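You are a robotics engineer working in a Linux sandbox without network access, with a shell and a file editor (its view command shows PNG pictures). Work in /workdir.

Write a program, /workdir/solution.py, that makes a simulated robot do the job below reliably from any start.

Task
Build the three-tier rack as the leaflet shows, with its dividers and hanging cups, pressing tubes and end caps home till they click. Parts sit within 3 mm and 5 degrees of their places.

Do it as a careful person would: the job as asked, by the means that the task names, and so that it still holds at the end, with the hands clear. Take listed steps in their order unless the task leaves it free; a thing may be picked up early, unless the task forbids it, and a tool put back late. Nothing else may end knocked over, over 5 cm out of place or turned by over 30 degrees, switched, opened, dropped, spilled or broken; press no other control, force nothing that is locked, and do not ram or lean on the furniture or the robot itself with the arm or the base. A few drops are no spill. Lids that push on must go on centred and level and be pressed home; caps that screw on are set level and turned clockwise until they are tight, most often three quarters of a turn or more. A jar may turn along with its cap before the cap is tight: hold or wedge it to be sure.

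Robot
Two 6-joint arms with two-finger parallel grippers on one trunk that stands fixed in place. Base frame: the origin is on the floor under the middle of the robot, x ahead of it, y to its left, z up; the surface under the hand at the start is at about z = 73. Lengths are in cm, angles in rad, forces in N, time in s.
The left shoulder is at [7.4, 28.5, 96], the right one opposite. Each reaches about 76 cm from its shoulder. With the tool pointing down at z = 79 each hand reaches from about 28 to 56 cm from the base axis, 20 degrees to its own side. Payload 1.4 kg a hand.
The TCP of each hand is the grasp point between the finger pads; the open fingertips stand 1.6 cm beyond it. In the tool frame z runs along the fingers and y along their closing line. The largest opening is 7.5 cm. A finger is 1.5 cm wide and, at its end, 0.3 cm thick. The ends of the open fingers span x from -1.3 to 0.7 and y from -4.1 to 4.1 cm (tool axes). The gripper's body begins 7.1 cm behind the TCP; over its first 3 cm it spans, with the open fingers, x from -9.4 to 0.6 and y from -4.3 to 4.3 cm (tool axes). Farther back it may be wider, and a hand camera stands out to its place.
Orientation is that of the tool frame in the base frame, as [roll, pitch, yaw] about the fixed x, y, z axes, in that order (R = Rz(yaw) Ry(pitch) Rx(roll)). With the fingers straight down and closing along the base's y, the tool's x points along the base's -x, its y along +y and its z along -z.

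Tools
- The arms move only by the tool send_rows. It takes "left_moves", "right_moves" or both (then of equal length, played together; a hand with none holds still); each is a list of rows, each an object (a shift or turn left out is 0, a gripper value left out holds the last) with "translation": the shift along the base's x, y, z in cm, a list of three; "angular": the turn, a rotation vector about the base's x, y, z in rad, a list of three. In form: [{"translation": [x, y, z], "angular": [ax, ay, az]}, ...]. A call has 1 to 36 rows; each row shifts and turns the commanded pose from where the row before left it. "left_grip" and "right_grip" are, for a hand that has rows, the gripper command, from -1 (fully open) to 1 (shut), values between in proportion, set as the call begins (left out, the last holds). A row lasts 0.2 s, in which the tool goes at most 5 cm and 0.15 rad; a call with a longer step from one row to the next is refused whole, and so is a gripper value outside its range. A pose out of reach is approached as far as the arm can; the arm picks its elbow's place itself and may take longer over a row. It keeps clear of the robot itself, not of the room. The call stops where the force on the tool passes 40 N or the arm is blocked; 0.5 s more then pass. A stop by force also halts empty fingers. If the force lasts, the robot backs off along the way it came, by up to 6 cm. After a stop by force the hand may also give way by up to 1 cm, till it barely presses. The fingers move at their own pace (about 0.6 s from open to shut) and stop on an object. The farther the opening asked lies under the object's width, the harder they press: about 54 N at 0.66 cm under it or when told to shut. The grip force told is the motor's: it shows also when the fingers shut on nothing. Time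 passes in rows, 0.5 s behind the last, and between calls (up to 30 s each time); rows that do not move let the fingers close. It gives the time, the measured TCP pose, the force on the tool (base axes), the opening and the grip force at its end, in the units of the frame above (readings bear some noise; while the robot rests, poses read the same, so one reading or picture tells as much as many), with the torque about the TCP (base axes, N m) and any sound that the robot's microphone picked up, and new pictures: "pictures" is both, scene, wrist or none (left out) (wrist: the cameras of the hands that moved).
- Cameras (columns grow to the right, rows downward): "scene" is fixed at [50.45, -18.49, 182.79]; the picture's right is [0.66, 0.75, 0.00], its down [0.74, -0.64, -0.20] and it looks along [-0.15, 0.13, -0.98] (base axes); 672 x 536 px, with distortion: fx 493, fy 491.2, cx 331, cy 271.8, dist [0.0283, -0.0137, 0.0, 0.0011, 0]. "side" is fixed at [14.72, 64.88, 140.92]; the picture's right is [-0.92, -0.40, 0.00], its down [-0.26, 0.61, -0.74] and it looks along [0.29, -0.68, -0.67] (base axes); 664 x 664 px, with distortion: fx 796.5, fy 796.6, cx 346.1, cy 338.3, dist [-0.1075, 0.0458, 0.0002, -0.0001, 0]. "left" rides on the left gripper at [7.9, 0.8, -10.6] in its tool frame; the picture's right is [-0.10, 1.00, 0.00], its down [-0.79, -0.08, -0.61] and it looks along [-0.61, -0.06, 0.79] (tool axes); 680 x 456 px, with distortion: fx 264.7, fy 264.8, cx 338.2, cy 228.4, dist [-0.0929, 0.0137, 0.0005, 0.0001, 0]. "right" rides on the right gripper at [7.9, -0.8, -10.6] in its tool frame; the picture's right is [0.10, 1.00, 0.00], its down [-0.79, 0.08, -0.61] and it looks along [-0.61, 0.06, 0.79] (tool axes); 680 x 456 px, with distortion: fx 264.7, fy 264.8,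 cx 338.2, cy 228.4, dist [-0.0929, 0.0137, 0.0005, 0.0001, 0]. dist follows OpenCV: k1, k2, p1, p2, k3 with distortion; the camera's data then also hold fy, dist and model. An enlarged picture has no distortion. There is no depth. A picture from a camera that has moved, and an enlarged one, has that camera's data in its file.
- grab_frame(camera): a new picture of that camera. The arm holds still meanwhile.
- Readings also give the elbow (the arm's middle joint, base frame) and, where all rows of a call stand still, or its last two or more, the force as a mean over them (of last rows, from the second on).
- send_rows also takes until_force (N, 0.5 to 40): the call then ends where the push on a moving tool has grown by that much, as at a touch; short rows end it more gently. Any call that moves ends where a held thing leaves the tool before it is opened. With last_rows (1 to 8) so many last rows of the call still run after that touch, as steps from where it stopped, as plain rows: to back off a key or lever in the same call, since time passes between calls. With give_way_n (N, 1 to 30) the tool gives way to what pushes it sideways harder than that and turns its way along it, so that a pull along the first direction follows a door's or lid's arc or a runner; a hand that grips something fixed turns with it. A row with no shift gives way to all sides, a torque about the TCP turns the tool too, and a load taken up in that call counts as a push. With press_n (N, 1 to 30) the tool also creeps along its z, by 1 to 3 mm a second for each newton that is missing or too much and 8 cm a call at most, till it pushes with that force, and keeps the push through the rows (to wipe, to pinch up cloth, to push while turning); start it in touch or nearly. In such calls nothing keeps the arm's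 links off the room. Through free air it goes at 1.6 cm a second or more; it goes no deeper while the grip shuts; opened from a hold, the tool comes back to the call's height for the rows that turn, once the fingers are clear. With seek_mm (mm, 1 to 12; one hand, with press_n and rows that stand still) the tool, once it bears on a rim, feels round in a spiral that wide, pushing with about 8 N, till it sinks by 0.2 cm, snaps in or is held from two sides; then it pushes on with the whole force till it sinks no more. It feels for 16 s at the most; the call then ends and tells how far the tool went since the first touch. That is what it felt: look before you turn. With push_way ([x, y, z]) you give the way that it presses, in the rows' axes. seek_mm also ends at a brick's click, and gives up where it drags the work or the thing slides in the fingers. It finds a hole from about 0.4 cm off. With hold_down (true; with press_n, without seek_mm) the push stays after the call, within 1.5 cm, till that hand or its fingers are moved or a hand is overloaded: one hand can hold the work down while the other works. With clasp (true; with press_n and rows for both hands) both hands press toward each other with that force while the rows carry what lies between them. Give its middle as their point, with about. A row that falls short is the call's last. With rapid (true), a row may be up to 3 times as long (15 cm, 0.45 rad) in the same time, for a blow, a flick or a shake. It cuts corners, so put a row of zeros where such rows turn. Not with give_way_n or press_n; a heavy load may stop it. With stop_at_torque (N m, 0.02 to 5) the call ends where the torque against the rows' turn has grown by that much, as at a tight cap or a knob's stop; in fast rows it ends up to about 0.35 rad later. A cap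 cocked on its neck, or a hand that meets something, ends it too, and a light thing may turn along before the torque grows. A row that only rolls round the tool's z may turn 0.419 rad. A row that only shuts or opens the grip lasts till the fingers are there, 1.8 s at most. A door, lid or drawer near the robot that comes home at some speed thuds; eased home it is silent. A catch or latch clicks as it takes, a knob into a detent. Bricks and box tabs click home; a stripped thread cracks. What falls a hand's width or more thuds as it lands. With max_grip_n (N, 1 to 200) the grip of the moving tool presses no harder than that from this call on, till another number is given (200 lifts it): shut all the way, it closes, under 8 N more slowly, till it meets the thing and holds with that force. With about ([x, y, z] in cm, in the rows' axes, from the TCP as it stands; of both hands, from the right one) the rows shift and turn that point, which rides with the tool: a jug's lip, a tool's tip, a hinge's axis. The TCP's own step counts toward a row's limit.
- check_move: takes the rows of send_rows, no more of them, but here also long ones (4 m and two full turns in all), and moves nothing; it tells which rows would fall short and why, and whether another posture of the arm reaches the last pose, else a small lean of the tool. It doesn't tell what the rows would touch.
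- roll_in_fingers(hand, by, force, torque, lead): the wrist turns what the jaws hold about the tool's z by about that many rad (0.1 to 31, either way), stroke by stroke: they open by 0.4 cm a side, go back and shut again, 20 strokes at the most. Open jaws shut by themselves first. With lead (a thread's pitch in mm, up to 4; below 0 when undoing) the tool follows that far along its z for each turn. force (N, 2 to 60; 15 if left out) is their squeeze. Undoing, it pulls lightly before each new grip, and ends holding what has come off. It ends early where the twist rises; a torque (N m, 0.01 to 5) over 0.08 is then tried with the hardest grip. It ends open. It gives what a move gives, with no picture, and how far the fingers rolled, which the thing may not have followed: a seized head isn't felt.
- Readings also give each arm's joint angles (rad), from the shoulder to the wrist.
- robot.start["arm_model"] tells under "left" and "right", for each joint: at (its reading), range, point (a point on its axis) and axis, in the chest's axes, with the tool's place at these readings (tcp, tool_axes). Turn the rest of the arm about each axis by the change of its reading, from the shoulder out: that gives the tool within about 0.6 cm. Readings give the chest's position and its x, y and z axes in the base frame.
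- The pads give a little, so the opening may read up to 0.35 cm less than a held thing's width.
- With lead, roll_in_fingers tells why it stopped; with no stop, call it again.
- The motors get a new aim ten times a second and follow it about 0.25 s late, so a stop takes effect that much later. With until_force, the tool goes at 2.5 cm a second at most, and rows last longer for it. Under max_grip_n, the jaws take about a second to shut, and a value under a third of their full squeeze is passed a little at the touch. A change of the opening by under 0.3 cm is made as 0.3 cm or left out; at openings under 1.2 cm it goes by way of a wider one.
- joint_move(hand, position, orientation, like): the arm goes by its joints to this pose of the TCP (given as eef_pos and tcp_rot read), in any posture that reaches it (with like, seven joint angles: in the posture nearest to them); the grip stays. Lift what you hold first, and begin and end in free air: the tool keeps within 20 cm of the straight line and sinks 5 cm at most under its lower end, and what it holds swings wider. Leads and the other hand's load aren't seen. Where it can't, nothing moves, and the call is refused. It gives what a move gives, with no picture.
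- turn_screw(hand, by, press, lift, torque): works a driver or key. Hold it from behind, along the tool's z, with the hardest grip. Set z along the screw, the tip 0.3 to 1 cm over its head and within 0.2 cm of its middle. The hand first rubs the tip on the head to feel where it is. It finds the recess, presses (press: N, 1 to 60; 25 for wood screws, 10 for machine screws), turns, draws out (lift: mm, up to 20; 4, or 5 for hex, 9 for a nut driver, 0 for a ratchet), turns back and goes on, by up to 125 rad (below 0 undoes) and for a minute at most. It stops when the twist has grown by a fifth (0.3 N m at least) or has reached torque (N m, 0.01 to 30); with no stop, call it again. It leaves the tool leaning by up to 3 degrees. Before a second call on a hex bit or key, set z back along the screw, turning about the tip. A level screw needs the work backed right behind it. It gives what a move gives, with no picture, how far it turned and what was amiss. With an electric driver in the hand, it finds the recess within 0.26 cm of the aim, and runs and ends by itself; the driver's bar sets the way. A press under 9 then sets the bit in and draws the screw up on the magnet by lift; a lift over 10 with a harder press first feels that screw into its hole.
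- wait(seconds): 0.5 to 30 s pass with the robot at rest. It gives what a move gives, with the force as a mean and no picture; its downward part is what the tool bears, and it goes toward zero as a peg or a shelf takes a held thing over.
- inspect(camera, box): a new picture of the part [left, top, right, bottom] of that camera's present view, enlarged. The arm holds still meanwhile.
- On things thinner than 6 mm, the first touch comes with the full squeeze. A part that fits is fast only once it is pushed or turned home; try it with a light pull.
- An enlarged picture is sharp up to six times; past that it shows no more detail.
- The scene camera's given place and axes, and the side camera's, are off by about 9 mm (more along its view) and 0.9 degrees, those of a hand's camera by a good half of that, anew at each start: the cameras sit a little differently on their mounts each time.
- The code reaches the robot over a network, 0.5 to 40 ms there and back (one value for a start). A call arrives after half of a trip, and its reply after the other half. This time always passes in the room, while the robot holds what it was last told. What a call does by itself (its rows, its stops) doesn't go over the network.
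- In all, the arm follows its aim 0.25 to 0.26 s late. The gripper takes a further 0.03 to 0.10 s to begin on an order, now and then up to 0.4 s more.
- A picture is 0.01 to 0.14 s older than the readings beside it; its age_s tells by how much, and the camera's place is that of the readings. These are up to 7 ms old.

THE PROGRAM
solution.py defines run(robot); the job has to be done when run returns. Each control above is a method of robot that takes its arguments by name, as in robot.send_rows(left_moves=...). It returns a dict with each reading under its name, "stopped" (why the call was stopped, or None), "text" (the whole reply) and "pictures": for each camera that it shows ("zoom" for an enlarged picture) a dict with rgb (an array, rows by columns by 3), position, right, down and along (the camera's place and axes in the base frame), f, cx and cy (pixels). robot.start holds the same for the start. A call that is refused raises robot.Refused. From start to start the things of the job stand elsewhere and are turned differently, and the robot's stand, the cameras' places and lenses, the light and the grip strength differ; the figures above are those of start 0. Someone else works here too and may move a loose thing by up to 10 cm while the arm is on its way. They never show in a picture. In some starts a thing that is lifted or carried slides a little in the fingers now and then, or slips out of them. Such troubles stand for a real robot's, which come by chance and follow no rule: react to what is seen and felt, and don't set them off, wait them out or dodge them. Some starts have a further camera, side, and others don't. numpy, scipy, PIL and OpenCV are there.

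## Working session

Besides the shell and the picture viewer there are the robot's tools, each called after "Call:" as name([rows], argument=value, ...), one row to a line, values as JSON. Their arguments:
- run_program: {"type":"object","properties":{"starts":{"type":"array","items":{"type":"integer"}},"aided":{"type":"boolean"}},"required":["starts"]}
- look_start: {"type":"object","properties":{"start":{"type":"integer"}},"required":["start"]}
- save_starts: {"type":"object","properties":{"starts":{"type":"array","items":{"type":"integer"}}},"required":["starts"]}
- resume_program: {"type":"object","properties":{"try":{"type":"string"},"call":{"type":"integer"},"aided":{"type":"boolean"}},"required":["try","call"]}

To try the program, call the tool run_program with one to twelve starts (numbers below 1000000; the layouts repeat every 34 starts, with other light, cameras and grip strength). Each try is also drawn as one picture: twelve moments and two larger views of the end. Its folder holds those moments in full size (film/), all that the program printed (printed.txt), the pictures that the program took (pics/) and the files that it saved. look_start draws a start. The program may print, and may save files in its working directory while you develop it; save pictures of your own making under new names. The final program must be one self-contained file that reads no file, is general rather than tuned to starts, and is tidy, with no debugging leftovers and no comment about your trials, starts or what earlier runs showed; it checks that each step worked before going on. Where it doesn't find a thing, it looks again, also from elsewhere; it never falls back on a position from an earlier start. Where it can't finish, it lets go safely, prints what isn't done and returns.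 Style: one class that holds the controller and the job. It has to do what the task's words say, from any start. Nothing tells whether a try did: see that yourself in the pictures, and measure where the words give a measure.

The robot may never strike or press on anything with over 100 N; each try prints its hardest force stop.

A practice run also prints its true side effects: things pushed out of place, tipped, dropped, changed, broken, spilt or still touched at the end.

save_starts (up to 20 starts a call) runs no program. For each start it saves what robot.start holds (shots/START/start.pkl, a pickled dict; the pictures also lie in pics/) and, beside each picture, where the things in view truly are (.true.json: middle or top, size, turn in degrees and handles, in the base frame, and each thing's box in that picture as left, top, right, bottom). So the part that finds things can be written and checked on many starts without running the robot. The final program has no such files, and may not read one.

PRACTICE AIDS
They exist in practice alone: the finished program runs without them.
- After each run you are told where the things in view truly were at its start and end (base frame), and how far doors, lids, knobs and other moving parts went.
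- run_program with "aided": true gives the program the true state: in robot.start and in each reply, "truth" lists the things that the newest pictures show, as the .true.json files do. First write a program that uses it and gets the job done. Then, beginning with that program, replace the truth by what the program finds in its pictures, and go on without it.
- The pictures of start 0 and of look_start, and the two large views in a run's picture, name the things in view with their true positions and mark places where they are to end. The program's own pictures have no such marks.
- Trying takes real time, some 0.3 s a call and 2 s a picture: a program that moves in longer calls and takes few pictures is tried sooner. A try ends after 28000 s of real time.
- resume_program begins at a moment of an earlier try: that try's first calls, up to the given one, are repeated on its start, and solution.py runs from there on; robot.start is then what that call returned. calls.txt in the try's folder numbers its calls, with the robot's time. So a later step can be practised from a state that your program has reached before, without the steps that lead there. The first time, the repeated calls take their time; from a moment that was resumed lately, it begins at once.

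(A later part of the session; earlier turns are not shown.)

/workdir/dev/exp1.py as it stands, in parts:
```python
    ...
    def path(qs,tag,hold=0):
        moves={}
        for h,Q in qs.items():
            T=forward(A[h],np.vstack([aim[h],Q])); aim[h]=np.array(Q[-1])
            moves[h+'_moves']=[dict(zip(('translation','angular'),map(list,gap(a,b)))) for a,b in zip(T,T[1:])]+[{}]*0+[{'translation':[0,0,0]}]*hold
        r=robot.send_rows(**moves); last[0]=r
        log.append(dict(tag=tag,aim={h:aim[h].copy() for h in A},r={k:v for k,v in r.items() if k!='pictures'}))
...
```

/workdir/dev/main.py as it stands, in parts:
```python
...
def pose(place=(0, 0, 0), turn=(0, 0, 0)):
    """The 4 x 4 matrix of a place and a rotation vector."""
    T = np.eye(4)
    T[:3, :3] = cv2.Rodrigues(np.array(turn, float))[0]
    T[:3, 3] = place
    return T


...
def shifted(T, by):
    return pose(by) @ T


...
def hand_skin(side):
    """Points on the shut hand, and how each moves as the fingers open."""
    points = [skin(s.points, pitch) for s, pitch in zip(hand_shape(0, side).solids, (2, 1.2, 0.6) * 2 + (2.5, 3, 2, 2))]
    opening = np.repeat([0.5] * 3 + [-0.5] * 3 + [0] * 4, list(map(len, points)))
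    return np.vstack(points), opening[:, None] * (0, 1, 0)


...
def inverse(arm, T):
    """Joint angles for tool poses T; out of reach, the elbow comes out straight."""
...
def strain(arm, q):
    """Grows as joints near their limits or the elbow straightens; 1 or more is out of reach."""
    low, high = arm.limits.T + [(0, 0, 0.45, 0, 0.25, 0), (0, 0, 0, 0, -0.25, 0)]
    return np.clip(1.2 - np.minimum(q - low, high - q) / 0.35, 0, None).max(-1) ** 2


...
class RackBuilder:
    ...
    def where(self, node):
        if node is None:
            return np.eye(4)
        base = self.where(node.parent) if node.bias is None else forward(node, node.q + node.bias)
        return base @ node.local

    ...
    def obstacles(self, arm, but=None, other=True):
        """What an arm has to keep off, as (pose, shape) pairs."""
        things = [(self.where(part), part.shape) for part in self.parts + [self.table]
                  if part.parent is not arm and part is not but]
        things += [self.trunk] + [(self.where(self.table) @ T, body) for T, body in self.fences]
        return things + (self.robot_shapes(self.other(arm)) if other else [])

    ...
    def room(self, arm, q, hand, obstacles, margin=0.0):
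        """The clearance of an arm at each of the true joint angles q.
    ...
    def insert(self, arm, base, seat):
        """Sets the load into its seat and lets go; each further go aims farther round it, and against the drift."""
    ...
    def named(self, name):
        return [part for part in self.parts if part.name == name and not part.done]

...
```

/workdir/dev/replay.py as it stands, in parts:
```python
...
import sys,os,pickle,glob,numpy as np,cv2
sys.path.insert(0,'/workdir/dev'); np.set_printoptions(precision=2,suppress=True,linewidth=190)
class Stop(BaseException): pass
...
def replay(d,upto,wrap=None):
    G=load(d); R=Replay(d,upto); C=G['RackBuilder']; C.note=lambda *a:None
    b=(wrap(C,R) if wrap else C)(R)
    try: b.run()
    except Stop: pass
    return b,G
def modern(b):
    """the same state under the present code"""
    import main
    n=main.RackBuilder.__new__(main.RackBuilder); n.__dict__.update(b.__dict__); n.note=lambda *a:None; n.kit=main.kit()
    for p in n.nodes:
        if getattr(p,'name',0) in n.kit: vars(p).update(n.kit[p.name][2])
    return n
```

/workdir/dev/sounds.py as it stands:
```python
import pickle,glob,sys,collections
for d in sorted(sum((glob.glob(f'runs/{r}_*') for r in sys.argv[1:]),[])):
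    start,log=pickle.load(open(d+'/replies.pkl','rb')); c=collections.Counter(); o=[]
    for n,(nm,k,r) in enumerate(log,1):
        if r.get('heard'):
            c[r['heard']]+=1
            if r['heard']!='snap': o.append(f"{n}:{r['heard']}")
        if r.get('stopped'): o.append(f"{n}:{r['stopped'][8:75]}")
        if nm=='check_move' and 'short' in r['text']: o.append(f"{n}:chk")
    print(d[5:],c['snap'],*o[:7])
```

Call:
run_program(starts=[259,260,261,262,263,264,265,266,267,268,269,270])

```text
start 259: the program ran to its end; ended at 1012 s after 769 calls; force stops 0; side effects: none; picture: runs/037_start259/film.png
truly, at the start (base frame, cm): cream rack tray middle [46.4, 7.8, 75.4], turned 178.0 degrees; green rack tray middle [24.3, 41.0, 75.4], turned -87.0 degrees; pink rack tray middle [30.0, -35.9, 75.4], turned -96.0 degrees; yellow tray divider middle [40.5, 39.9, 76.2], turned -90.0 degrees; yellow tray divider middle [40.5, 35.3, 76.2], turned -90.0 degrees; yellow tray divider middle [40.5, 30.7, 76.2], turned -90.0 degrees; yellow tray divider middle [40.5, 26.1, 76.2], turned -90.0 degrees; purple hanging cup middle [50.6, 19.9, 76.0], turned -16.0 degrees; purple hanging cup middle [22.5, 2.8, 76.0], turned 72.0 degrees; long white tube middle [51.0, 39.9, 80.2], turned -90.0 degrees; long white tube middle [51.0, 35.3, 80.2], turned -90.0 degrees; long white tube middle [51.0, 30.7, 80.2], turned -90.0 degrees; long white tube middle [51.0, 26.1, 80.2], turned -90.0 degrees; short blue tube middle [51.0, -18.1, 79.0], turned -90.0 degrees; short blue tube middle [51.0, -22.7, 79.0], turned -90.0 degrees; short blue tube middle [51.0, -27.3, 79.0], turned -90.0 degrees
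truly, at the end (base frame, cm): cream rack tray middle [33.9, -0.1, 75.4], turned -90.0 degrees; green rack tray middle [33.9, -0.1, 89.0], turned 90.0 degrees; pink rack tray middle [33.9, -0.2, 100.1], turned 90.0 degrees; yellow tray divider middle [33.8, -0.2, 100.7], turned -91.0 degrees; yellow tray divider middle [33.9, -0.1, 89.6], turned -90.0 degrees; yellow tray divider middle [33.9, -2.8, 76.0], turned -90.0 degrees; yellow tray divider middle [33.9, 2.6, 76.0], turned -90.0 degrees; purple hanging cup middle [27.0, 3.9, 99.7], turned -90.0 degrees; purple hanging cup middle [27.0, -4.1, 99.7], turned -90.0 degrees; long white tube middle [29.9, 8.9, 82.1], turned 180.0 degrees; long white tube middle [37.9, 8.8, 82.1], turned 104.0 degrees; long white tube middle [29.8, -9.0, 82.1], turned 101.0 degrees; long white tube middle [37.8, -9.1, 82.1], turned -75.0 degrees; short blue tube middle [37.9, 8.8, 94.4], turned 0.0 degrees; short blue tube middle [29.9, 8.8, 94.4], turned -136.0 degrees; short blue tube middle [37.8, -9.1, 94.4], turned -15.0 degrees

start 260: the program ran to its end; ended at 1060 s after 784 calls; force stops 0; side effects: none; picture: runs/037_start260/film.png
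truly, at the start (base frame, cm): cream rack tray middle [43.2, 1.6, 75.4], turned -57.0 degrees; green rack tray middle [26.5, 28.0, 75.4], turned -90.0 degrees; pink rack tray middle [30.3, -38.5, 75.4], turned -83.0 degrees; yellow tray divider middle [40.5, 34.9, 76.2], turned -90.0 degrees; yellow tray divider middle [40.5, 30.3, 76.2], turned -90.0 degrees; yellow tray divider middle [40.5, 25.7, 76.2], turned -90.0 degrees; yellow tray divider middle [40.5, 21.1, 76.2], turned -90.0 degrees; purple hanging cup middle [24.3, 11.5, 76.0], turned -114.0 degrees; purple hanging cup middle [23.8, -1.9, 76.0], turned -19.0 degrees; long white tube middle [51.0, 34.9, 80.2], turned -90.0 degrees; long white tube middle [51.0, 30.3, 80.2], turned -90.0 degrees; long white tube middle [51.0, 25.7, 80.2], turned -90.0 degrees; long white tube middle [51.0, 21.1, 80.2], turned -90.0 degrees; short blue tube middle [51.0, -23.1, 79.0], turned -90.0 degrees; short blue tube middle [51.0, -27.7, 79.0], turned -90.0 degrees; short blue tube middle [51.0, -32.3, 79.0], turned -90.0 degrees
truly, at the end (base frame, cm): cream rack tray middle [35.3, -0.8, 75.4], turned -90.0 degrees; green rack tray middle [35.3, -0.8, 89.0], turned 90.0 degrees; pink rack tray middle [35.3, -0.8, 100.1], turned -90.0 degrees; yellow tray divider middle [35.4, -0.8, 100.7], turned -90.0 degrees; yellow tray divider middle [35.4, -0.8, 89.6], turned -90.0 degrees; yellow tray divider middle [35.4, 1.9, 76.0], turned -90.0 degrees; yellow tray divider middle [35.4, -3.5, 76.0], turned -90.0 degrees; purple hanging cup middle [28.4, 3.0, 99.7], turned -90.0 degrees; purple hanging cup middle [28.5, -4.9, 99.7], turned -90.0 degrees; long white tube middle [31.3, 8.1, 82.1], turned 135.0 degrees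; long white tube middle [39.3, 8.2, 82.1], turned 90.0 degrees; long white tube middle [31.4, -9.8, 82.1], turned -121.0 degrees; long white tube middle [39.4, -9.7, 82.1], turned 105.0 degrees; short blue tube middle [39.3, 8.1, 94.4], turned 30.0 degrees; short blue tube middle [31.3, 8.1, 94.4], turned 15.0 degrees; short blue tube middle [39.4, -9.8, 94.4], turned -14.0 degrees

start 261: the program ran to its end; ended at 1065 s after 749 calls; force stops 0; side effects: none; picture: runs/037_start261/film.png
truly, at the start (base frame, cm): cream rack tray middle [45.9, 4.0, 75.4], turned 179.0 degrees; green rack tray middle [25.9, 31.1, 75.4], turned 75.0 degrees; pink rack tray middle [28.3, -32.8, 75.4], turned -75.0 degrees; yellow tray divider middle [40.5, 39.9, 76.2], turned -90.0 degrees; yellow tray divider middle [40.5, 35.3, 76.2], turned -90.0 degrees; yellow tray divider middle [40.5, 30.7, 76.2], turned -90.0 degrees; yellow tray divider middle [40.5, 26.1, 76.2], turned -90.0 degrees; purple hanging cup middle [27.4, 3.8, 76.0], turned -14.0 degrees; purple hanging cup middle [39.1, -7.7, 76.0], turned 45.0 degrees; long white tube middle [51.0, 39.9, 80.2], turned -90.0 degrees; long white tube middle [51.0, 35.3, 80.2], turned -90.0 degrees; long white tube middle [51.0, 30.7, 80.2], turned -90.0 degrees; long white tube middle [51.0, 26.1, 80.2], turned -90.0 degrees; short blue tube middle [51.0, -18.1, 79.0], turned -90.0 degrees; short blue tube middle [51.0, -22.7, 79.0], turned -90.0 degrees; short blue tube middle [51.0, -27.3, 79.0], turned -90.0 degrees
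truly, at the end (base frame, cm): cream rack tray middle [33.1, -1.2, 75.4], turned 90.0 degrees; green rack tray middle [33.1, -1.2, 89.0], turned -90.0 degrees; pink rack tray middle [33.1, -1.1, 100.1], turned 90.0 degrees; yellow tray divider middle [33.1, -1.1, 100.7], turned -90.0 degrees; yellow tray divider middle [33.2, -1.1, 89.6], turned -90.0 degrees; yellow tray divider middle [33.1, 1.5, 76.0], turned -90.0 degrees; yellow tray divider middle [33.1, -3.9, 76.0], turned -90.0 degrees; purple hanging cup middle [26.2, -5.3, 99.7], turned -90.0 degrees; purple hanging cup middle [23.7, 3.8, 76.0], turned -121.0 degrees; long white tube middle [29.0, 7.8, 82.1], turned 150.0 degrees; long white tube middle [37.0, 7.8, 82.1], turned 90.0 degrees; long white tube middle [29.1, -10.1, 82.1], turned 90.0 degrees; long white tube middle [37.1, -10.1, 82.1], turned 105.0 degrees; short blue tube middle [37.1, 7.8, 94.4], turned -45.0 degrees; short blue tube middle [29.1, 7.8, 94.4], turned -150.0 degrees; short blue tube middle [37.1, -10.1, 94.4], turned -14.0 degrees
Stopped, as no grasp takes the cup to its place. Not in place: cup.

start 262: the program ran to its end; ended at 1211 s after 866 calls; force stops 0; side effects: none; picture: runs/037_start262/film.png
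truly, at the start (base frame, cm): cream rack tray middle [44.7, 21.3, 75.4], turned -176.0 degrees; green rack tray middle [31.1, 44.2, 75.4], turned 105.0 degrees; pink rack tray middle [31.5, -20.0, 75.4], turned -90.0 degrees; yellow tray divider middle [45.5, 44.9, 76.2], turned -90.0 degrees; yellow tray divider middle [45.5, 40.3, 76.2], turned -90.0 degrees; yellow tray divider middle [45.5, 35.7, 76.2], turned -90.0 degrees; yellow tray divider middle [45.5, 31.1, 76.2], turned -90.0 degrees; purple hanging cup middle [25.0, 19.7, 76.0], turned -75.0 degrees; purple hanging cup middle [29.1, 7.1, 76.0], turned 82.0 degrees; long white tube middle [56.0, 44.9, 80.2], turned -90.0 degrees; long white tube middle [56.0, 40.3, 80.2], turned -90.0 degrees; long white tube middle [56.0, 35.7, 80.2], turned -90.0 degrees; long white tube middle [56.0, 31.1, 80.2], turned -90.0 degrees; short blue tube middle [56.0, -13.1, 79.0], turned -90.0 degrees; short blue tube middle [56.0, -17.7, 79.0], turned -90.0 degrees; short blue tube middle [56.0, -22.3, 79.0], turned -90.0 degrees
truly, at the end (base frame, cm): cream rack tray middle [33.9, 4.2, 75.4], turned -91.0 degrees; green rack tray middle [33.9, 4.2, 89.0], turned -91.0 degrees; pink rack tray middle [34.0, 4.2, 100.1], turned -91.0 degrees; yellow tray divider middle [34.0, 4.2, 100.7], turned -90.0 degrees; yellow tray divider middle [34.0, 4.3, 89.6], turned -91.0 degrees; yellow tray divider middle [33.8, 1.5, 76.0], turned -91.0 degrees; yellow tray divider middle [34.0, 6.9, 76.0], turned -91.0 degrees; purple hanging cup middle [27.1, 8.2, 99.7], turned -91.0 degrees; purple hanging cup middle [27.1, 0.3, 99.7], turned -91.0 degrees; long white tube middle [30.0, 13.2, 82.1], turned 165.0 degrees;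 long white tube middle [38.0, 13.1, 82.1], turned 103.0 degrees; long white tube middle [29.8, -4.7, 82.1], turned 105.0 degrees; long white tube middle [37.8, -4.8, 82.1], turned 120.0 degrees; short blue tube middle [38.0, 13.1, 94.4], turned -46.0 degrees; short blue tube middle [30.0, 13.2, 94.4], turned 14.0 degrees; short blue tube middle [37.8, -4.8, 94.4], turned -16.0 degrees

start 263: the program ran to its end; ended at 1071 s after 772 calls; force stops 0; side effects: none; picture: runs/037_start263/film.png
truly, at the start (base frame, cm): cream rack tray middle [42.0, -8.9, 75.4], turned 84.0 degrees; green rack tray middle [31.3, 22.7, 75.4], turned -89.0 degrees; pink rack tray middle [31.0, -43.7, 75.4], turned -62.0 degrees; yellow tray divider middle [45.2, 29.7, 76.2], turned -89.0 degrees; yellow tray divider middle [45.3, 25.1, 76.2], turned -89.0 degrees; yellow tray divider middle [45.3, 20.5, 76.2], turned -89.0 degrees; yellow tray divider middle [45.4, 15.9, 76.2], turned -89.0 degrees; purple hanging cup middle [29.7, 8.1, 76.0], turned 102.0 degrees; purple hanging cup middle [26.5, -7.1, 76.0], turned 44.0 degrees; long white tube middle [55.7, 29.8, 80.2], turned -89.0 degrees; long white tube middle [55.8, 25.2, 80.2], turned -89.0 degrees; long white tube middle [55.8, 20.6, 80.2], turned -89.0 degrees; long white tube middle [55.9, 16.0, 80.2], turned -89.0 degrees; short blue tube middle [56.4, -28.1, 79.0], turned -89.0 degrees; short blue tube middle [56.4, -32.7, 79.0], turned -89.0 degrees; short blue tube middle [56.5, -37.3, 79.0], turned -89.0 degrees
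truly, at the end (base frame, cm): cream rack tray middle [34.0, -1.6, 75.4], turned 89.0 degrees; green rack tray middle [34.0, -1.7, 89.0], turned -91.0 degrees; pink rack tray middle [34.0, -1.7, 100.1], turned -91.0 degrees; yellow tray divider middle [34.0, -1.6, 100.7], turned -91.0 degrees; yellow tray divider middle [34.0, -1.6, 89.6], turned -91.0 degrees; yellow tray divider middle [33.9, -4.4, 76.0], turned -91.0 degrees; yellow tray divider middle [34.0, 1.0, 76.0], turned -91.0 degrees; purple hanging cup middle [27.1, 2.4, 99.7], turned -91.0 degrees; purple hanging cup middle [27.0, -5.6, 99.7], turned -91.0 degrees; long white tube middle [30.1, 7.4, 82.1], turned 179.0 degrees; long white tube middle [38.1, 7.3, 82.1], turned 118.0 degrees; long white tube middle [29.9, -10.5, 82.1], turned 135.0 degrees; long white tube middle [37.9, -10.6, 82.1], turned 134.0 degrees; short blue tube middle [38.1, 7.2, 94.4], turned 13.0 degrees; short blue tube middle [30.1, 7.4, 94.4], turned -1.0 degrees; short blue tube middle [37.8, -10.7, 94.4], turned -15.0 degrees

start 264: the program ran to its end; ended at 1122 s after 826 calls; force stops 0; side effects: none; picture: runs/037_start264/film.png
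truly, at the start (base frame, cm): cream rack tray middle [49.0, -4.0, 75.4], turned -91.0 degrees; green rack tray middle [24.5, 30.3, 75.4], turned -106.0 degrees; pink rack tray middle [26.5, -30.0, 75.4], turned -90.0 degrees; yellow tray divider middle [40.5, 34.9, 76.2], turned -90.0 degrees; yellow tray divider middle [40.5, 30.3, 76.2], turned -90.0 degrees; yellow tray divider middle [40.5, 25.7, 76.2], turned -90.0 degrees; yellow tray divider middle [40.5, 21.1, 76.2], turned -90.0 degrees; purple hanging cup middle [22.6, 2.3, 76.0], turned 144.0 degrees; purple hanging cup middle [26.4, -7.3, 76.0], turned 121.0 degrees; long white tube middle [51.0, 34.9, 80.2], turned -90.0 degrees; long white tube middle [51.0, 30.3, 80.2], turned -90.0 degrees; long white tube middle [51.0, 25.7, 80.2], turned -90.0 degrees; long white tube middle [51.0, 21.1, 80.2], turned -90.0 degrees; short blue tube middle [51.0, -23.1, 79.0], turned -90.0 degrees; short blue tube middle [51.0, -27.7, 79.0], turned -90.0 degrees; short blue tube middle [51.0, -32.3, 79.0], turned -90.0 degrees
truly, at the end (base frame, cm): cream rack tray middle [33.4, -0.2, 75.4], turned -88.0 degrees; green rack tray middle [33.4, -0.2, 89.0], turned 92.0 degrees; pink rack tray middle [33.4, -0.2, 100.1], turned 92.0 degrees; yellow tray divider middle [33.4, -0.2, 100.7], turned -88.0 degrees; yellow tray divider middle [33.4, -0.2, 89.6], turned -88.0 degrees; yellow tray divider middle [33.5, -3.0, 76.0], turned -88.0 degrees; yellow tray divider middle [33.3, 2.5, 76.0], turned -88.0 degrees; purple hanging cup middle [26.7, -4.4, 99.7], turned -88.0 degrees; purple hanging cup middle [26.4, 3.6, 99.7], turned -88.0 degrees; long white tube middle [29.1, 8.6, 82.1], turned -178.0 degrees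; long white tube middle [37.1, 8.9, 82.1], turned 122.0 degrees; long white tube middle [29.8, -9.3, 82.1], turned 123.0 degrees; long white tube middle [37.8, -9.0, 82.1], turned 123.0 degrees; short blue tube middle [37.1, 8.9, 94.4], turned 32.0 degrees; short blue tube middle [29.1, 8.6, 94.4], turned 17.0 degrees; short blue tube middle [37.7, -9.0, 94.4], turned -12.0 degrees

start 265: the program ran to its end; ended at 1073 s after 854 calls; force stops 0; side effects: none; picture: runs/037_start265/film.png
truly, at the start (base frame, cm): cream rack tray middle [50.9, -14.8, 75.4], turned -39.0 degrees; green rack tray middle [35.7, 19.4, 75.4], turned -108.0 degrees; pink rack tray middle [36.9, -45.4, 75.4], turned 86.0 degrees; yellow tray divider middle [52.0, 26.0, 76.2], turned -91.0 degrees; yellow tray divider middle [52.0, 21.4, 76.2], turned -91.0 degrees; yellow tray divider middle [51.9, 16.8, 76.2], turned -91.0 degrees; yellow tray divider middle [51.9, 12.2, 76.2], turned -91.0 degrees; purple hanging cup middle [30.7, -0.1, 76.0], turned -153.0 degrees; purple hanging cup middle [31.7, -16.3, 76.0], turned -101.0 degrees; long white tube middle [62.5, 25.9, 80.2], turned -91.0 degrees; long white tube middle [62.5, 21.3, 80.2], turned -91.0 degrees; long white tube middle [62.4, 16.7, 80.2], turned -91.0 degrees; long white tube middle [62.4, 12.1, 80.2], turned -91.0 degrees; short blue tube middle [61.9, -32.1, 79.0], turned -91.0 degrees; short blue tube middle [61.9, -36.7, 79.0], turned -91.0 degrees; short blue tube middle [61.8, -41.3, 79.0], turned -91.0 degrees
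truly, at the end (base frame, cm): cream rack tray middle [38.0, -5.4, 75.4], turned -90.0 degrees; green rack tray middle [38.0, -5.4, 89.0], turned -90.0 degrees; pink rack tray middle [38.0, -5.4, 100.1], turned 90.0 degrees; yellow tray divider middle [38.0, -5.4, 100.7], turned -90.0 degrees; yellow tray divider middle [38.1, -5.4, 89.6], turned -90.0 degrees; yellow tray divider middle [38.1, -2.7, 76.0], turned -90.0 degrees; yellow tray divider middle [38.1, -8.1, 76.0], turned -90.0 degrees; purple hanging cup middle [31.1, -1.5, 99.7], turned -90.0 degrees; purple hanging cup middle [31.1, -9.6, 99.7], turned -90.0 degrees; long white tube middle [34.0, 3.5, 82.1], turned 165.0 degrees; long white tube middle [42.0, 3.5, 82.1], turned 135.0 degrees; long white tube middle [42.1, -14.4, 82.1], turned -164.0 degrees; short blue tube middle [42.0, 3.6, 94.4], turned -15.0 degrees; short blue tube middle [34.0, 3.5, 94.4], turned -28.0 degrees; short blue tube middle [42.1, -14.3, 94.4], turned -74.0 degrees; short blue tube middle [34.1, -14.4, 94.4], turned -75.0 degrees

start 266: the program ran to its end; ended at 1044 s after 791 calls; force stops 0; side effects: none; picture: runs/037_start266/film.png
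truly, at the start (base frame, cm): cream rack tray middle [45.8, 15.5, 75.4], turned 13.0 degrees; green rack tray middle [26.1, 38.6, 75.4], turned -89.0 degrees; pink rack tray middle [27.4, -26.6, 75.4], turned 90.0 degrees; yellow tray divider middle [40.1, 45.6, 76.2], turned -89.0 degrees; yellow tray divider middle [40.1, 41.0, 76.2], turned -89.0 degrees; yellow tray divider middle [40.1, 36.4, 76.2], turned -89.0 degrees; yellow tray divider middle [40.2, 31.8, 76.2], turned -89.0 degrees; purple hanging cup middle [19.6, 17.8, 76.0], turned 86.0 degrees; purple hanging cup middle [26.3, -2.0, 76.0], turned -92.0 degrees; long white tube middle [50.6, 45.7, 80.2], turned -89.0 degrees; long white tube middle [50.6, 41.1, 80.2], turned -89.0 degrees; long white tube middle [50.6, 36.5, 80.2], turned -89.0 degrees; long white tube middle [50.7, 31.9, 80.2], turned -89.0 degrees; short blue tube middle [51.1, -12.3, 79.0], turned -89.0 degrees; short blue tube middle [51.1, -16.9, 79.0], turned -89.0 degrees; short blue tube middle [51.2, -21.5, 79.0], turned -89.0 degrees
truly, at the end (base frame, cm): cream rack tray middle [31.9, 3.8, 75.4], turned 90.0 degrees; green rack tray middle [31.9, 3.8, 89.0], turned -90.0 degrees; pink rack tray middle [31.9, 3.8, 100.1], turned 90.0 degrees; yellow tray divider middle [32.0, 3.8, 100.7], turned -90.0 degrees; yellow tray divider middle [32.0, 3.8, 89.6], turned -90.0 degrees; yellow tray divider middle [31.9, 1.1, 76.0], turned -90.0 degrees; yellow tray divider middle [31.9, 6.5, 76.0], turned -90.0 degrees; purple hanging cup middle [25.0, -0.1, 99.7], turned -90.0 degrees; purple hanging cup middle [25.0, 7.9, 99.7], turned -90.0 degrees; long white tube middle [27.9, 12.7, 82.1], turned 180.0 degrees; long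 white tube middle [35.9, 12.7, 82.1], turned 104.0 degrees; long white tube middle [27.9, -5.2, 82.1], turned 105.0 degrees; long white tube middle [35.9, -5.2, 82.1], turned 105.0 degrees; short blue tube middle [35.9, 12.7, 94.4], turned -90.0 degrees; short blue tube middle [27.9, 12.7, 94.4], turned 30.0 degrees; short blue tube middle [35.9, -5.2, 94.4], turned -30.0 degrees

start 267: the program ran to its end; ended at 1023 s after 751 calls; force stops 0; side effects: none; picture: runs/037_start267/film.png
truly, at the start (base frame, cm): cream rack tray middle [42.3, -21.6, 75.4], turned 177.0 degrees; green rack tray middle [26.5, 18.0, 75.4], turned -90.0 degrees; pink rack tray middle [29.7, -47.3, 75.4], turned 90.0 degrees; yellow tray divider middle [40.5, 24.9, 76.2], turned -90.0 degrees; yellow tray divider middle [40.5, 20.3, 76.2], turned -90.0 degrees; yellow tray divider middle [40.5, 15.7, 76.2], turned -90.0 degrees; yellow tray divider middle [40.5, 11.1, 76.2], turned -90.0 degrees; purple hanging cup middle [20.4, -16.2, 76.0], turned -11.0 degrees; purple hanging cup middle [23.5, -25.6, 76.0], turned -17.0 degrees; long white tube middle [51.0, 24.9, 80.2], turned -90.0 degrees; long white tube middle [51.0, 20.3, 80.2], turned -90.0 degrees; long white tube middle [51.0, 15.7, 80.2], turned -90.0 degrees; long white tube middle [51.0, 11.1, 80.2], turned -90.0 degrees; short blue tube middle [51.0, -33.1, 79.0], turned -90.0 degrees; short blue tube middle [51.0, -37.7, 79.0], turned -90.0 degrees; short blue tube middle [51.0, -42.3, 79.0], turned -90.0 degrees
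truly, at the end (base frame, cm): cream rack tray middle [33.8, -5.6, 75.4], turned 90.0 degrees; green rack tray middle [33.8, -5.6, 89.0], turned -90.0 degrees; pink rack tray middle [33.8, -5.6, 100.1], turned 90.0 degrees; yellow tray divider middle [33.8, -5.5, 100.7], turned -90.0 degrees; yellow tray divider middle [33.8, -5.5, 89.6], turned -90.0 degrees; yellow tray divider middle [33.8, -2.9, 76.0], turned -90.0 degrees; yellow tray divider middle [33.8, -8.3, 76.0], turned -90.0 degrees; purple hanging cup middle [26.9, -9.7, 99.7], turned -90.0 degrees; purple hanging cup middle [26.9, -1.7, 99.7], turned -90.0 degrees; long white tube middle [29.8, 3.4, 82.1], turned 150.0 degrees; long white tube middle [37.8, 3.4, 82.1], turned -120.0 degrees; long white tube middle [29.8, -14.5, 82.1], turned -105.0 degrees; long white tube middle [37.8, -14.5, 82.1], turned 150.0 degrees; short blue tube middle [37.8, 3.4, 94.4], turned 15.0 degrees; short blue tube middle [29.8, 3.4, 94.4], turned 15.0 degrees; short blue tube middle [37.7, -14.5, 94.4], turned 30.0 degrees

start 268: the program ran to its end; ended at 1361 s after 1084 calls; force stops 0; side effects: none; picture: runs/037_start268/film.png
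truly, at the start (base frame, cm): cream rack tray middle [45.5, -7.4, 75.4], turned -17.0 degrees; green rack tray middle [27.1, 23.9, 75.4], turned 94.0 degrees; pink rack tray middle [28.3, -39.1, 75.4], turned 104.0 degrees; yellow tray divider middle [41.5, 28.9, 76.2], turned -90.0 degrees; yellow tray divider middle [41.5, 24.3, 76.2], turned -90.0 degrees; yellow tray divider middle [41.5, 19.7, 76.2], turned -90.0 degrees; yellow tray divider middle [41.5, 15.1, 76.2], turned -90.0 degrees; purple hanging cup middle [23.2, 4.3, 76.0], turned -2.0 degrees; purple hanging cup middle [27.3, -6.4, 76.0], turned 8.0 degrees; long white tube middle [52.0, 28.9, 80.2], turned -90.0 degrees; long white tube middle [52.0, 24.3, 80.2], turned -90.0 degrees; long white tube middle [52.0, 19.7, 80.2], turned -90.0 degrees; long white tube middle [52.0, 15.1, 80.2], turned -90.0 degrees; short blue tube middle [52.0, -29.1, 79.0], turned -90.0 degrees; short blue tube middle [52.0, -33.7, 79.0], turned -90.0 degrees; short blue tube middle [52.0, -38.3, 79.0], turned -90.0 degrees
truly, at the end (base frame, cm): cream rack tray middle [34.5, -1.0, 75.4], turned -90.0 degrees; green rack tray middle [34.5, -1.0, 89.0], turned 90.0 degrees; pink rack tray middle [34.5, -1.1, 100.1], turned 90.0 degrees; yellow tray divider middle [34.4, -1.1, 100.7], turned -90.0 degrees; yellow tray divider middle [34.5, -1.0, 89.6], turned -90.0 degrees; yellow tray divider middle [34.5, 1.6, 76.0], turned -90.0 degrees; yellow tray divider middle [34.5, -3.8, 76.0], turned -90.0 degrees; purple hanging cup middle [27.5, -5.0, 99.7], turned -90.0 degrees; purple hanging cup middle [27.6, 2.9, 99.7], turned -90.0 degrees; long white tube middle [30.5, 7.9, 82.1], turned 135.0 degrees;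 long white tube middle [38.5, 7.9, 82.1], turned -120.0 degrees; long white tube middle [30.5, -10.0, 82.1], turned -121.0 degrees; long white tube middle [38.5, -10.0, 82.1], turned -75.0 degrees; short blue tube middle [38.5, 7.9, 94.4], turned 29.0 degrees; short blue tube middle [30.5, 7.9, 94.4], turned 15.0 degrees; short blue tube middle [38.4, -10.0, 94.4], turned -15.0 degrees

start 269: the program ran to its end; ended at 1134 s after 830 calls; force stops 0; side effects: none; picture: runs/037_start269/film.png
truly, at the start (base frame, cm): cream rack tray middle [41.4, -8.3, 75.4], turned 46.0 degrees; green rack tray middle [26.5, 23.0, 75.4], turned -90.0 degrees; pink rack tray middle [26.5, -35.0, 75.4], turned -90.0 degrees; yellow tray divider middle [40.5, 29.9, 76.2], turned -90.0 degrees; yellow tray divider middle [40.5, 25.3, 76.2], turned -90.0 degrees; yellow tray divider middle [40.5, 20.7, 76.2], turned -90.0 degrees; yellow tray divider middle [40.5, 16.1, 76.2], turned -90.0 degrees; purple hanging cup middle [53.0, 7.0, 76.0], turned -158.0 degrees; purple hanging cup middle [23.8, -16.9, 76.0], turned -96.0 degrees; long white tube middle [51.0, 29.9, 80.2], turned -90.0 degrees; long white tube middle [51.0, 25.3, 80.2], turned -90.0 degrees; long white tube middle [51.0, 20.7, 80.2], turned -90.0 degrees; long white tube middle [51.0, 16.1, 80.2], turned -90.0 degrees; short blue tube middle [51.0, -28.1, 79.0], turned -90.0 degrees; short blue tube middle [51.0, -32.7, 79.0], turned -90.0 degrees; short blue tube middle [51.0, -37.3, 79.0], turned -90.0 degrees
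truly, at the end (base frame, cm): cream rack tray middle [33.3, -1.2, 75.4], turned 90.0 degrees; green rack tray middle [33.3, -1.2, 89.0], turned -90.0 degrees; pink rack tray middle [33.3, -1.2, 100.1], turned 90.0 degrees; yellow tray divider middle [33.4, -1.2, 100.7], turned -90.0 degrees; yellow tray divider middle [33.3, -1.2, 89.6], turned -90.0 degrees; yellow tray divider middle [33.4, -3.9, 76.0], turned -90.0 degrees; yellow tray divider middle [33.3, 1.5, 76.0], turned -90.0 degrees; purple hanging cup middle [26.4, -5.1, 99.7], turned -90.0 degrees; purple hanging cup middle [26.4, 2.7, 99.7], turned -90.0 degrees; long white tube middle [29.3, 7.8, 82.1], turned 180.0 degrees; long white tube middle [37.3, 7.8, 82.1], turned -105.0 degrees; long white tube middle [29.4, -10.1, 82.1], turned -105.0 degrees; long white tube middle [37.4, -10.1, 82.1], turned -75.0 degrees; short blue tube middle [37.3, 7.7, 94.4], turned 30.0 degrees; short blue tube middle [29.3, 7.7, 94.4], turned 16.0 degrees; short blue tube middle [37.3, -10.2, 94.4], turned -14.0 degrees

start 270: the program ran to its end; ended at 1042 s after 793 calls; force stops 0; side effects: none; picture: runs/037_start270/film.png
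truly, at the start (base frame, cm): cream rack tray middle [43.9, 11.5, 75.4], turned 9.0 degrees; green rack tray middle [26.9, 38.2, 75.4], turned -89.0 degrees; pink rack tray middle [27.5, -19.8, 75.4], turned -89.0 degrees; yellow tray divider middle [40.8, 45.2, 76.2], turned -89.0 degrees; yellow tray divider middle [40.9, 40.6, 76.2], turned -89.0 degrees; yellow tray divider middle [40.9, 36.0, 76.2], turned -89.0 degrees; yellow tray divider middle [41.0, 31.4, 76.2], turned -89.0 degrees; purple hanging cup middle [25.9, 12.4, 76.0], turned -88.0 degrees; purple hanging cup middle [42.1, -3.4, 76.0], turned -34.0 degrees; long white tube middle [51.3, 45.3, 80.2], turned -89.0 degrees; long white tube middle [51.4, 40.7, 80.2], turned -89.0 degrees; long white tube middle [51.4, 36.1, 80.2], turned -89.0 degrees; long white tube middle [51.5, 31.5, 80.2], turned -89.0 degrees; short blue tube middle [52.0, -12.7, 79.0], turned -89.0 degrees; short blue tube middle [52.0, -17.3, 79.0], turned -89.0 degrees; short blue tube middle [52.1, -21.9, 79.0], turned -89.0 degrees
truly, at the end (base frame, cm): cream rack tray middle [34.2, 4.6, 75.4], turned 91.0 degrees; green rack tray middle [34.2, 4.6, 89.0], turned 91.0 degrees; pink rack tray middle [34.2, 4.6, 100.1], turned -89.0 degrees; yellow tray divider middle [34.3, 4.6, 100.7], turned -89.0 degrees; yellow tray divider middle [34.3, 4.6, 89.6], turned -89.0 degrees; yellow tray divider middle [34.2, 7.3, 76.0], turned -89.0 degrees; yellow tray divider middle [34.3, 1.8, 76.0], turned -89.0 degrees; purple hanging cup middle [27.2, 8.5, 99.7], turned -89.0 degrees; purple hanging cup middle [27.4, 0.5, 99.7], turned -89.0 degrees; long white tube middle [30.0, 13.4, 82.1], turned 151.0 degrees; long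 white tube middle [38.0, 13.6, 82.1], turned 91.0 degrees; long white tube middle [30.4, -4.5, 82.1], turned 75.0 degrees; long white tube middle [38.4, -4.3, 82.1], turned 91.0 degrees; short blue tube middle [38.0, 13.6, 94.4], turned -90.0 degrees; short blue tube middle [30.0, 13.4, 94.4], turned -119.0 degrees; short blue tube middle [38.4, -4.3, 94.4], turned -29.0 degrees
```

```bash
cd /workdir; python3 dev/sounds.py 037; grep -c TROUBLE runs/037_*/log.txt; for s in 261; do echo == $s; grep -n -E "TROUBLE|PICK (cup|cream)|GONE|SURVEY|seated cup" runs/037_start$s/log.txt | cut -c1-200 | head -40; done; grep -h TROUBLE runs/037_start268/log.txt runs/037_start26[25]/log.txt| cut -c1-120
```

```text
037_start259 12
037_start260 12
037_start261 12
037_start262 12
037_start263 12
037_start264 12
037_start265 12
037_start266 12
037_start267 12
037_start268 13 990:pop
037_start269 12 85:in row 8 (right hand): the held thing left the tool; the commanded  649:in row 4 (right hand): the arm was blocked; the commanded pose is n
037_start270 12
runs/037_start259/log.txt:0
runs/037_start260/log.txt:0
runs/037_start261/log.txt:8
runs/037_start262/log.txt:0
runs/037_start263/log.txt:0
runs/037_start264/log.txt:2
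runs/037_start265/log.txt:0
runs/037_start266/log.txt:0
runs/037_start267/log.txt:0
runs/037_start268/log.txt:3
runs/037_start269/log.txt:2
runs/037_start270/log.txt:1
== 261
111:  46    50 SURVEY missing []
112:  46    50 PICK cup right [40.161 -7.975 77.337] z [ 0.243 -0.241 -0.94 ] strain 0.0 cost 0.734 w 5.0 to [24.151 14.247 73.556 -0.     0.    -2.11 ]
130:  67    85 PICK cup left [27.729  3.165 77.323] z [ 0.04   0.171 -0.984] strain 0.0 cost 0.295 w 5.0 to [49.031 17.244 73.528 -0.     0.    -0.478]
150:  90   122 PICK cream tray right [38.611  4.085 76.559] z [ 0.003  0.172 -0.985] strain 0.0 cost 0.267 w 0.25 to [34.    -1.327 73.556 -0.     0.     1.571]
995: 676   955 PICK cup left [23.058 15.649 77.816] z [-0.261 -0.426 -0.866] strain 0.0 cost 1.788 w 0.25 to [26.397 -5.162 97.274 -0.     0.006 -1.578]
999: 680   964 TROUBLE RuntimeError('the cup is not where it was')
1025: 687   981 PICK cup left [47.314 15.894 77.767] z [ 0.441 -0.234 -0.866] strain 0.0 cost 1.073 w 0.25 to [26.397 -5.162 97.274 -0.     0.006 -1.578]
1109: 737  1041 seated cup left [-4.    -0.183] [-0.011 -0.015]
1110: 737  1041 TROUBLE RuntimeError('no grasp takes the cup to its place')
1111: 737  1041 TROUBLE RuntimeError('no grasp takes the cup to its place')
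1112: 737  1041 TROUBLE RuntimeError('no grasp takes the cup to its place')
1113: 737  1041 TROUBLE RuntimeError('no grasp takes the cup to its place')
1139: 745  1060 TROUBLE RuntimeError('no grasp takes the cup to its place')
1165: 747  1060 TROUBLE RuntimeError('no grasp takes the cup to its place')
1191: 749  1060 TROUBLE RuntimeError('no grasp takes the cup to its place')
 588   760 TROUBLE RuntimeError('the cap is not where it was')
 837  1059 TROUBLE RuntimeError('the cap does not go in')
 948  1182 TROUBLE RuntimeError('the cap does not go in')
```

```bash
cd /workdir && cat > /tmp/t6.py <<'E'
import sys; sys.path.insert(0,'/workdir/dev')
from replay import *
import main as M, pickle
b,G=replay('/workdir/runs/037_start261',738)
b=modern(b)
cup=b.named('cup')[0] if b.named('cup') else [p for p in b.missing if p.name=='cup'][0]
print(b.where(cup)[:3,3],np.degrees(np.arctan2(*b.where(cup)[1::-1,0])), b.where(b.base)[:3,3])
g=cup.grasps
for arm in b.arms:
    tools=b.where(cup)@g.tools
    q=M.inverse(arm,tools); st=M.strain(arm,q)
    q2=M.inverse(arm,tools@M.pose((0,0,-6))); q3=M.inverse(arm,M.shifted(tools,6*M.UP))
    pts,op=M.hand_skin(arm.side); hand=pts+op*g.openings[:,None,None]
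    obs=b.obstacles(arm,cup,other=False)
    r0=b.room(arm,q,hand,obs); r1=b.room(arm,q,hand,obs,0.04); r2=b.room(arm,q2,hand,obs,0.04)
    rt=b.room(arm,q,hand,[b.trunk])
    sc=np.where(np.maximum(st,np.maximum(M.strain(arm,q2),M.strain(arm,q3)))<1.5,np.minimum(r1,r2),-9)
    for i in np.argsort(-sc)[:8]: print(arm.name,i,g.widths[i],g.bars[i],'z',tools[i,:3,2],'y',tools[i,:3,1],'strain',np.array([st[i],M.strain(arm,q2)[i],M.strain(arm,q3)[i]]),'room',np.array([r0[i],r1[i],r2[i],rt[i]]))
E
timeout 570 python3 /tmp/t6.py
```

```text
[23.6   4.11 73.52] -121.33435463594061 [33.51 -1.16 73.54]
left 38 0.25 inf z [-0.37 -0.61 -0.69] y [ 0.85 -0.52  0.  ] strain [0. 0. 0.] room [-0.53 -0.78 -0.74  2.21]
left 39 0.25 inf z [-0.42 -0.69 -0.59] y [ 0.85 -0.52  0.  ] strain [0.04 0.12 0.04] room [-0.61 -0.84 -0.79  3.  ]
left 2 5.0 0.0 z [-0.15  0.09 -0.98] y [ 0.52  0.85 -0.  ] strain [0. 0. 0.] room [-0.62 -0.87 -0.67  0.88]
left 24 0.25 0.0 z [-0.26 -0.43 -0.87] y [ 0.85 -0.52  0.  ] strain [0. 0. 0.] room [-0.58 -0.9  -0.56  0.96]
left 27 0.25 0.0 z [ 0. -0. -1.] y [ 0.52  0.85 -0.  ] strain [0. 0. 0.] room [-0.61 -0.94 -0.84  0.33]
left 23 0.25 0.0 z [-0.18 -0.29 -0.94] y [ 0.85 -0.52  0.  ] strain [0. 0. 0.] room [-0.02 -0.62 -1.    0.08]
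left 0 5.0 0.0 z [-0.43  0.26 -0.87] y [ 0.52  0.85 -0.  ] strain [0.19 1.32 0.76] room [-0.62 -1.03 -0.92  3.  ]
left 22 0.25 0.0 z [-0.09 -0.15 -0.98] y [ 0.85 -0.52  0.  ] strain [0. 0. 0.] room [-0.69 -1.09 -0.47 -0.69]
right 53 5.0 inf z [-0.5   0.31 -0.81] y [ 0.52  0.85 -0.  ] strain [0. 0. 0.] room [-0.21 -0.71 -0.71  3.  ]
right 54 5.0 inf z [-0.59  0.36 -0.72] y [ 0.52  0.85 -0.  ] strain [0.   0.01 0.  ] room [-0.17 -0.64 -0.71  3.  ]
right 18 5.0 0.0 z [-0.65  0.4  -0.64] y [-0.52 -0.85  0.  ] strain [0.37 1.15 0.37] room [-0.49 -0.83 -0.75  3.  ]
right 0 5.0 0.0 z [-0.43  0.26 -0.87] y [ 0.52  0.85 -0.  ] strain [0. 0. 0.] room [-0.61 -0.86 -0.64  3.  ]
right 2 5.0 0.0 z [-0.15  0.09 -0.98] y [ 0.52  0.85 -0.  ] strain [0. 0. 0.] room [-0.61 -0.87 -0.66  0.05]
right 31 0.25 0.0 z [ 0.09  0.15 -0.98] y [-0.85  0.52 -0.  ] strain [0. 0. 0.] room [-0.46 -0.87 -0.36 -0.08]
right 43 5.0 inf z [-0.59  0.36 -0.72] y [-0.52 -0.85  0.  ] strain [0.26 0.8  0.26] room [-0.62 -0.88 -0.61  3.  ]
right 37 0.25 0.0 z [ 0. -0. -1.] y [-0.52 -0.85  0.  ] strain [0. 0. 0.] room [-0.47 -0.94 -0.64 -0.47]
```

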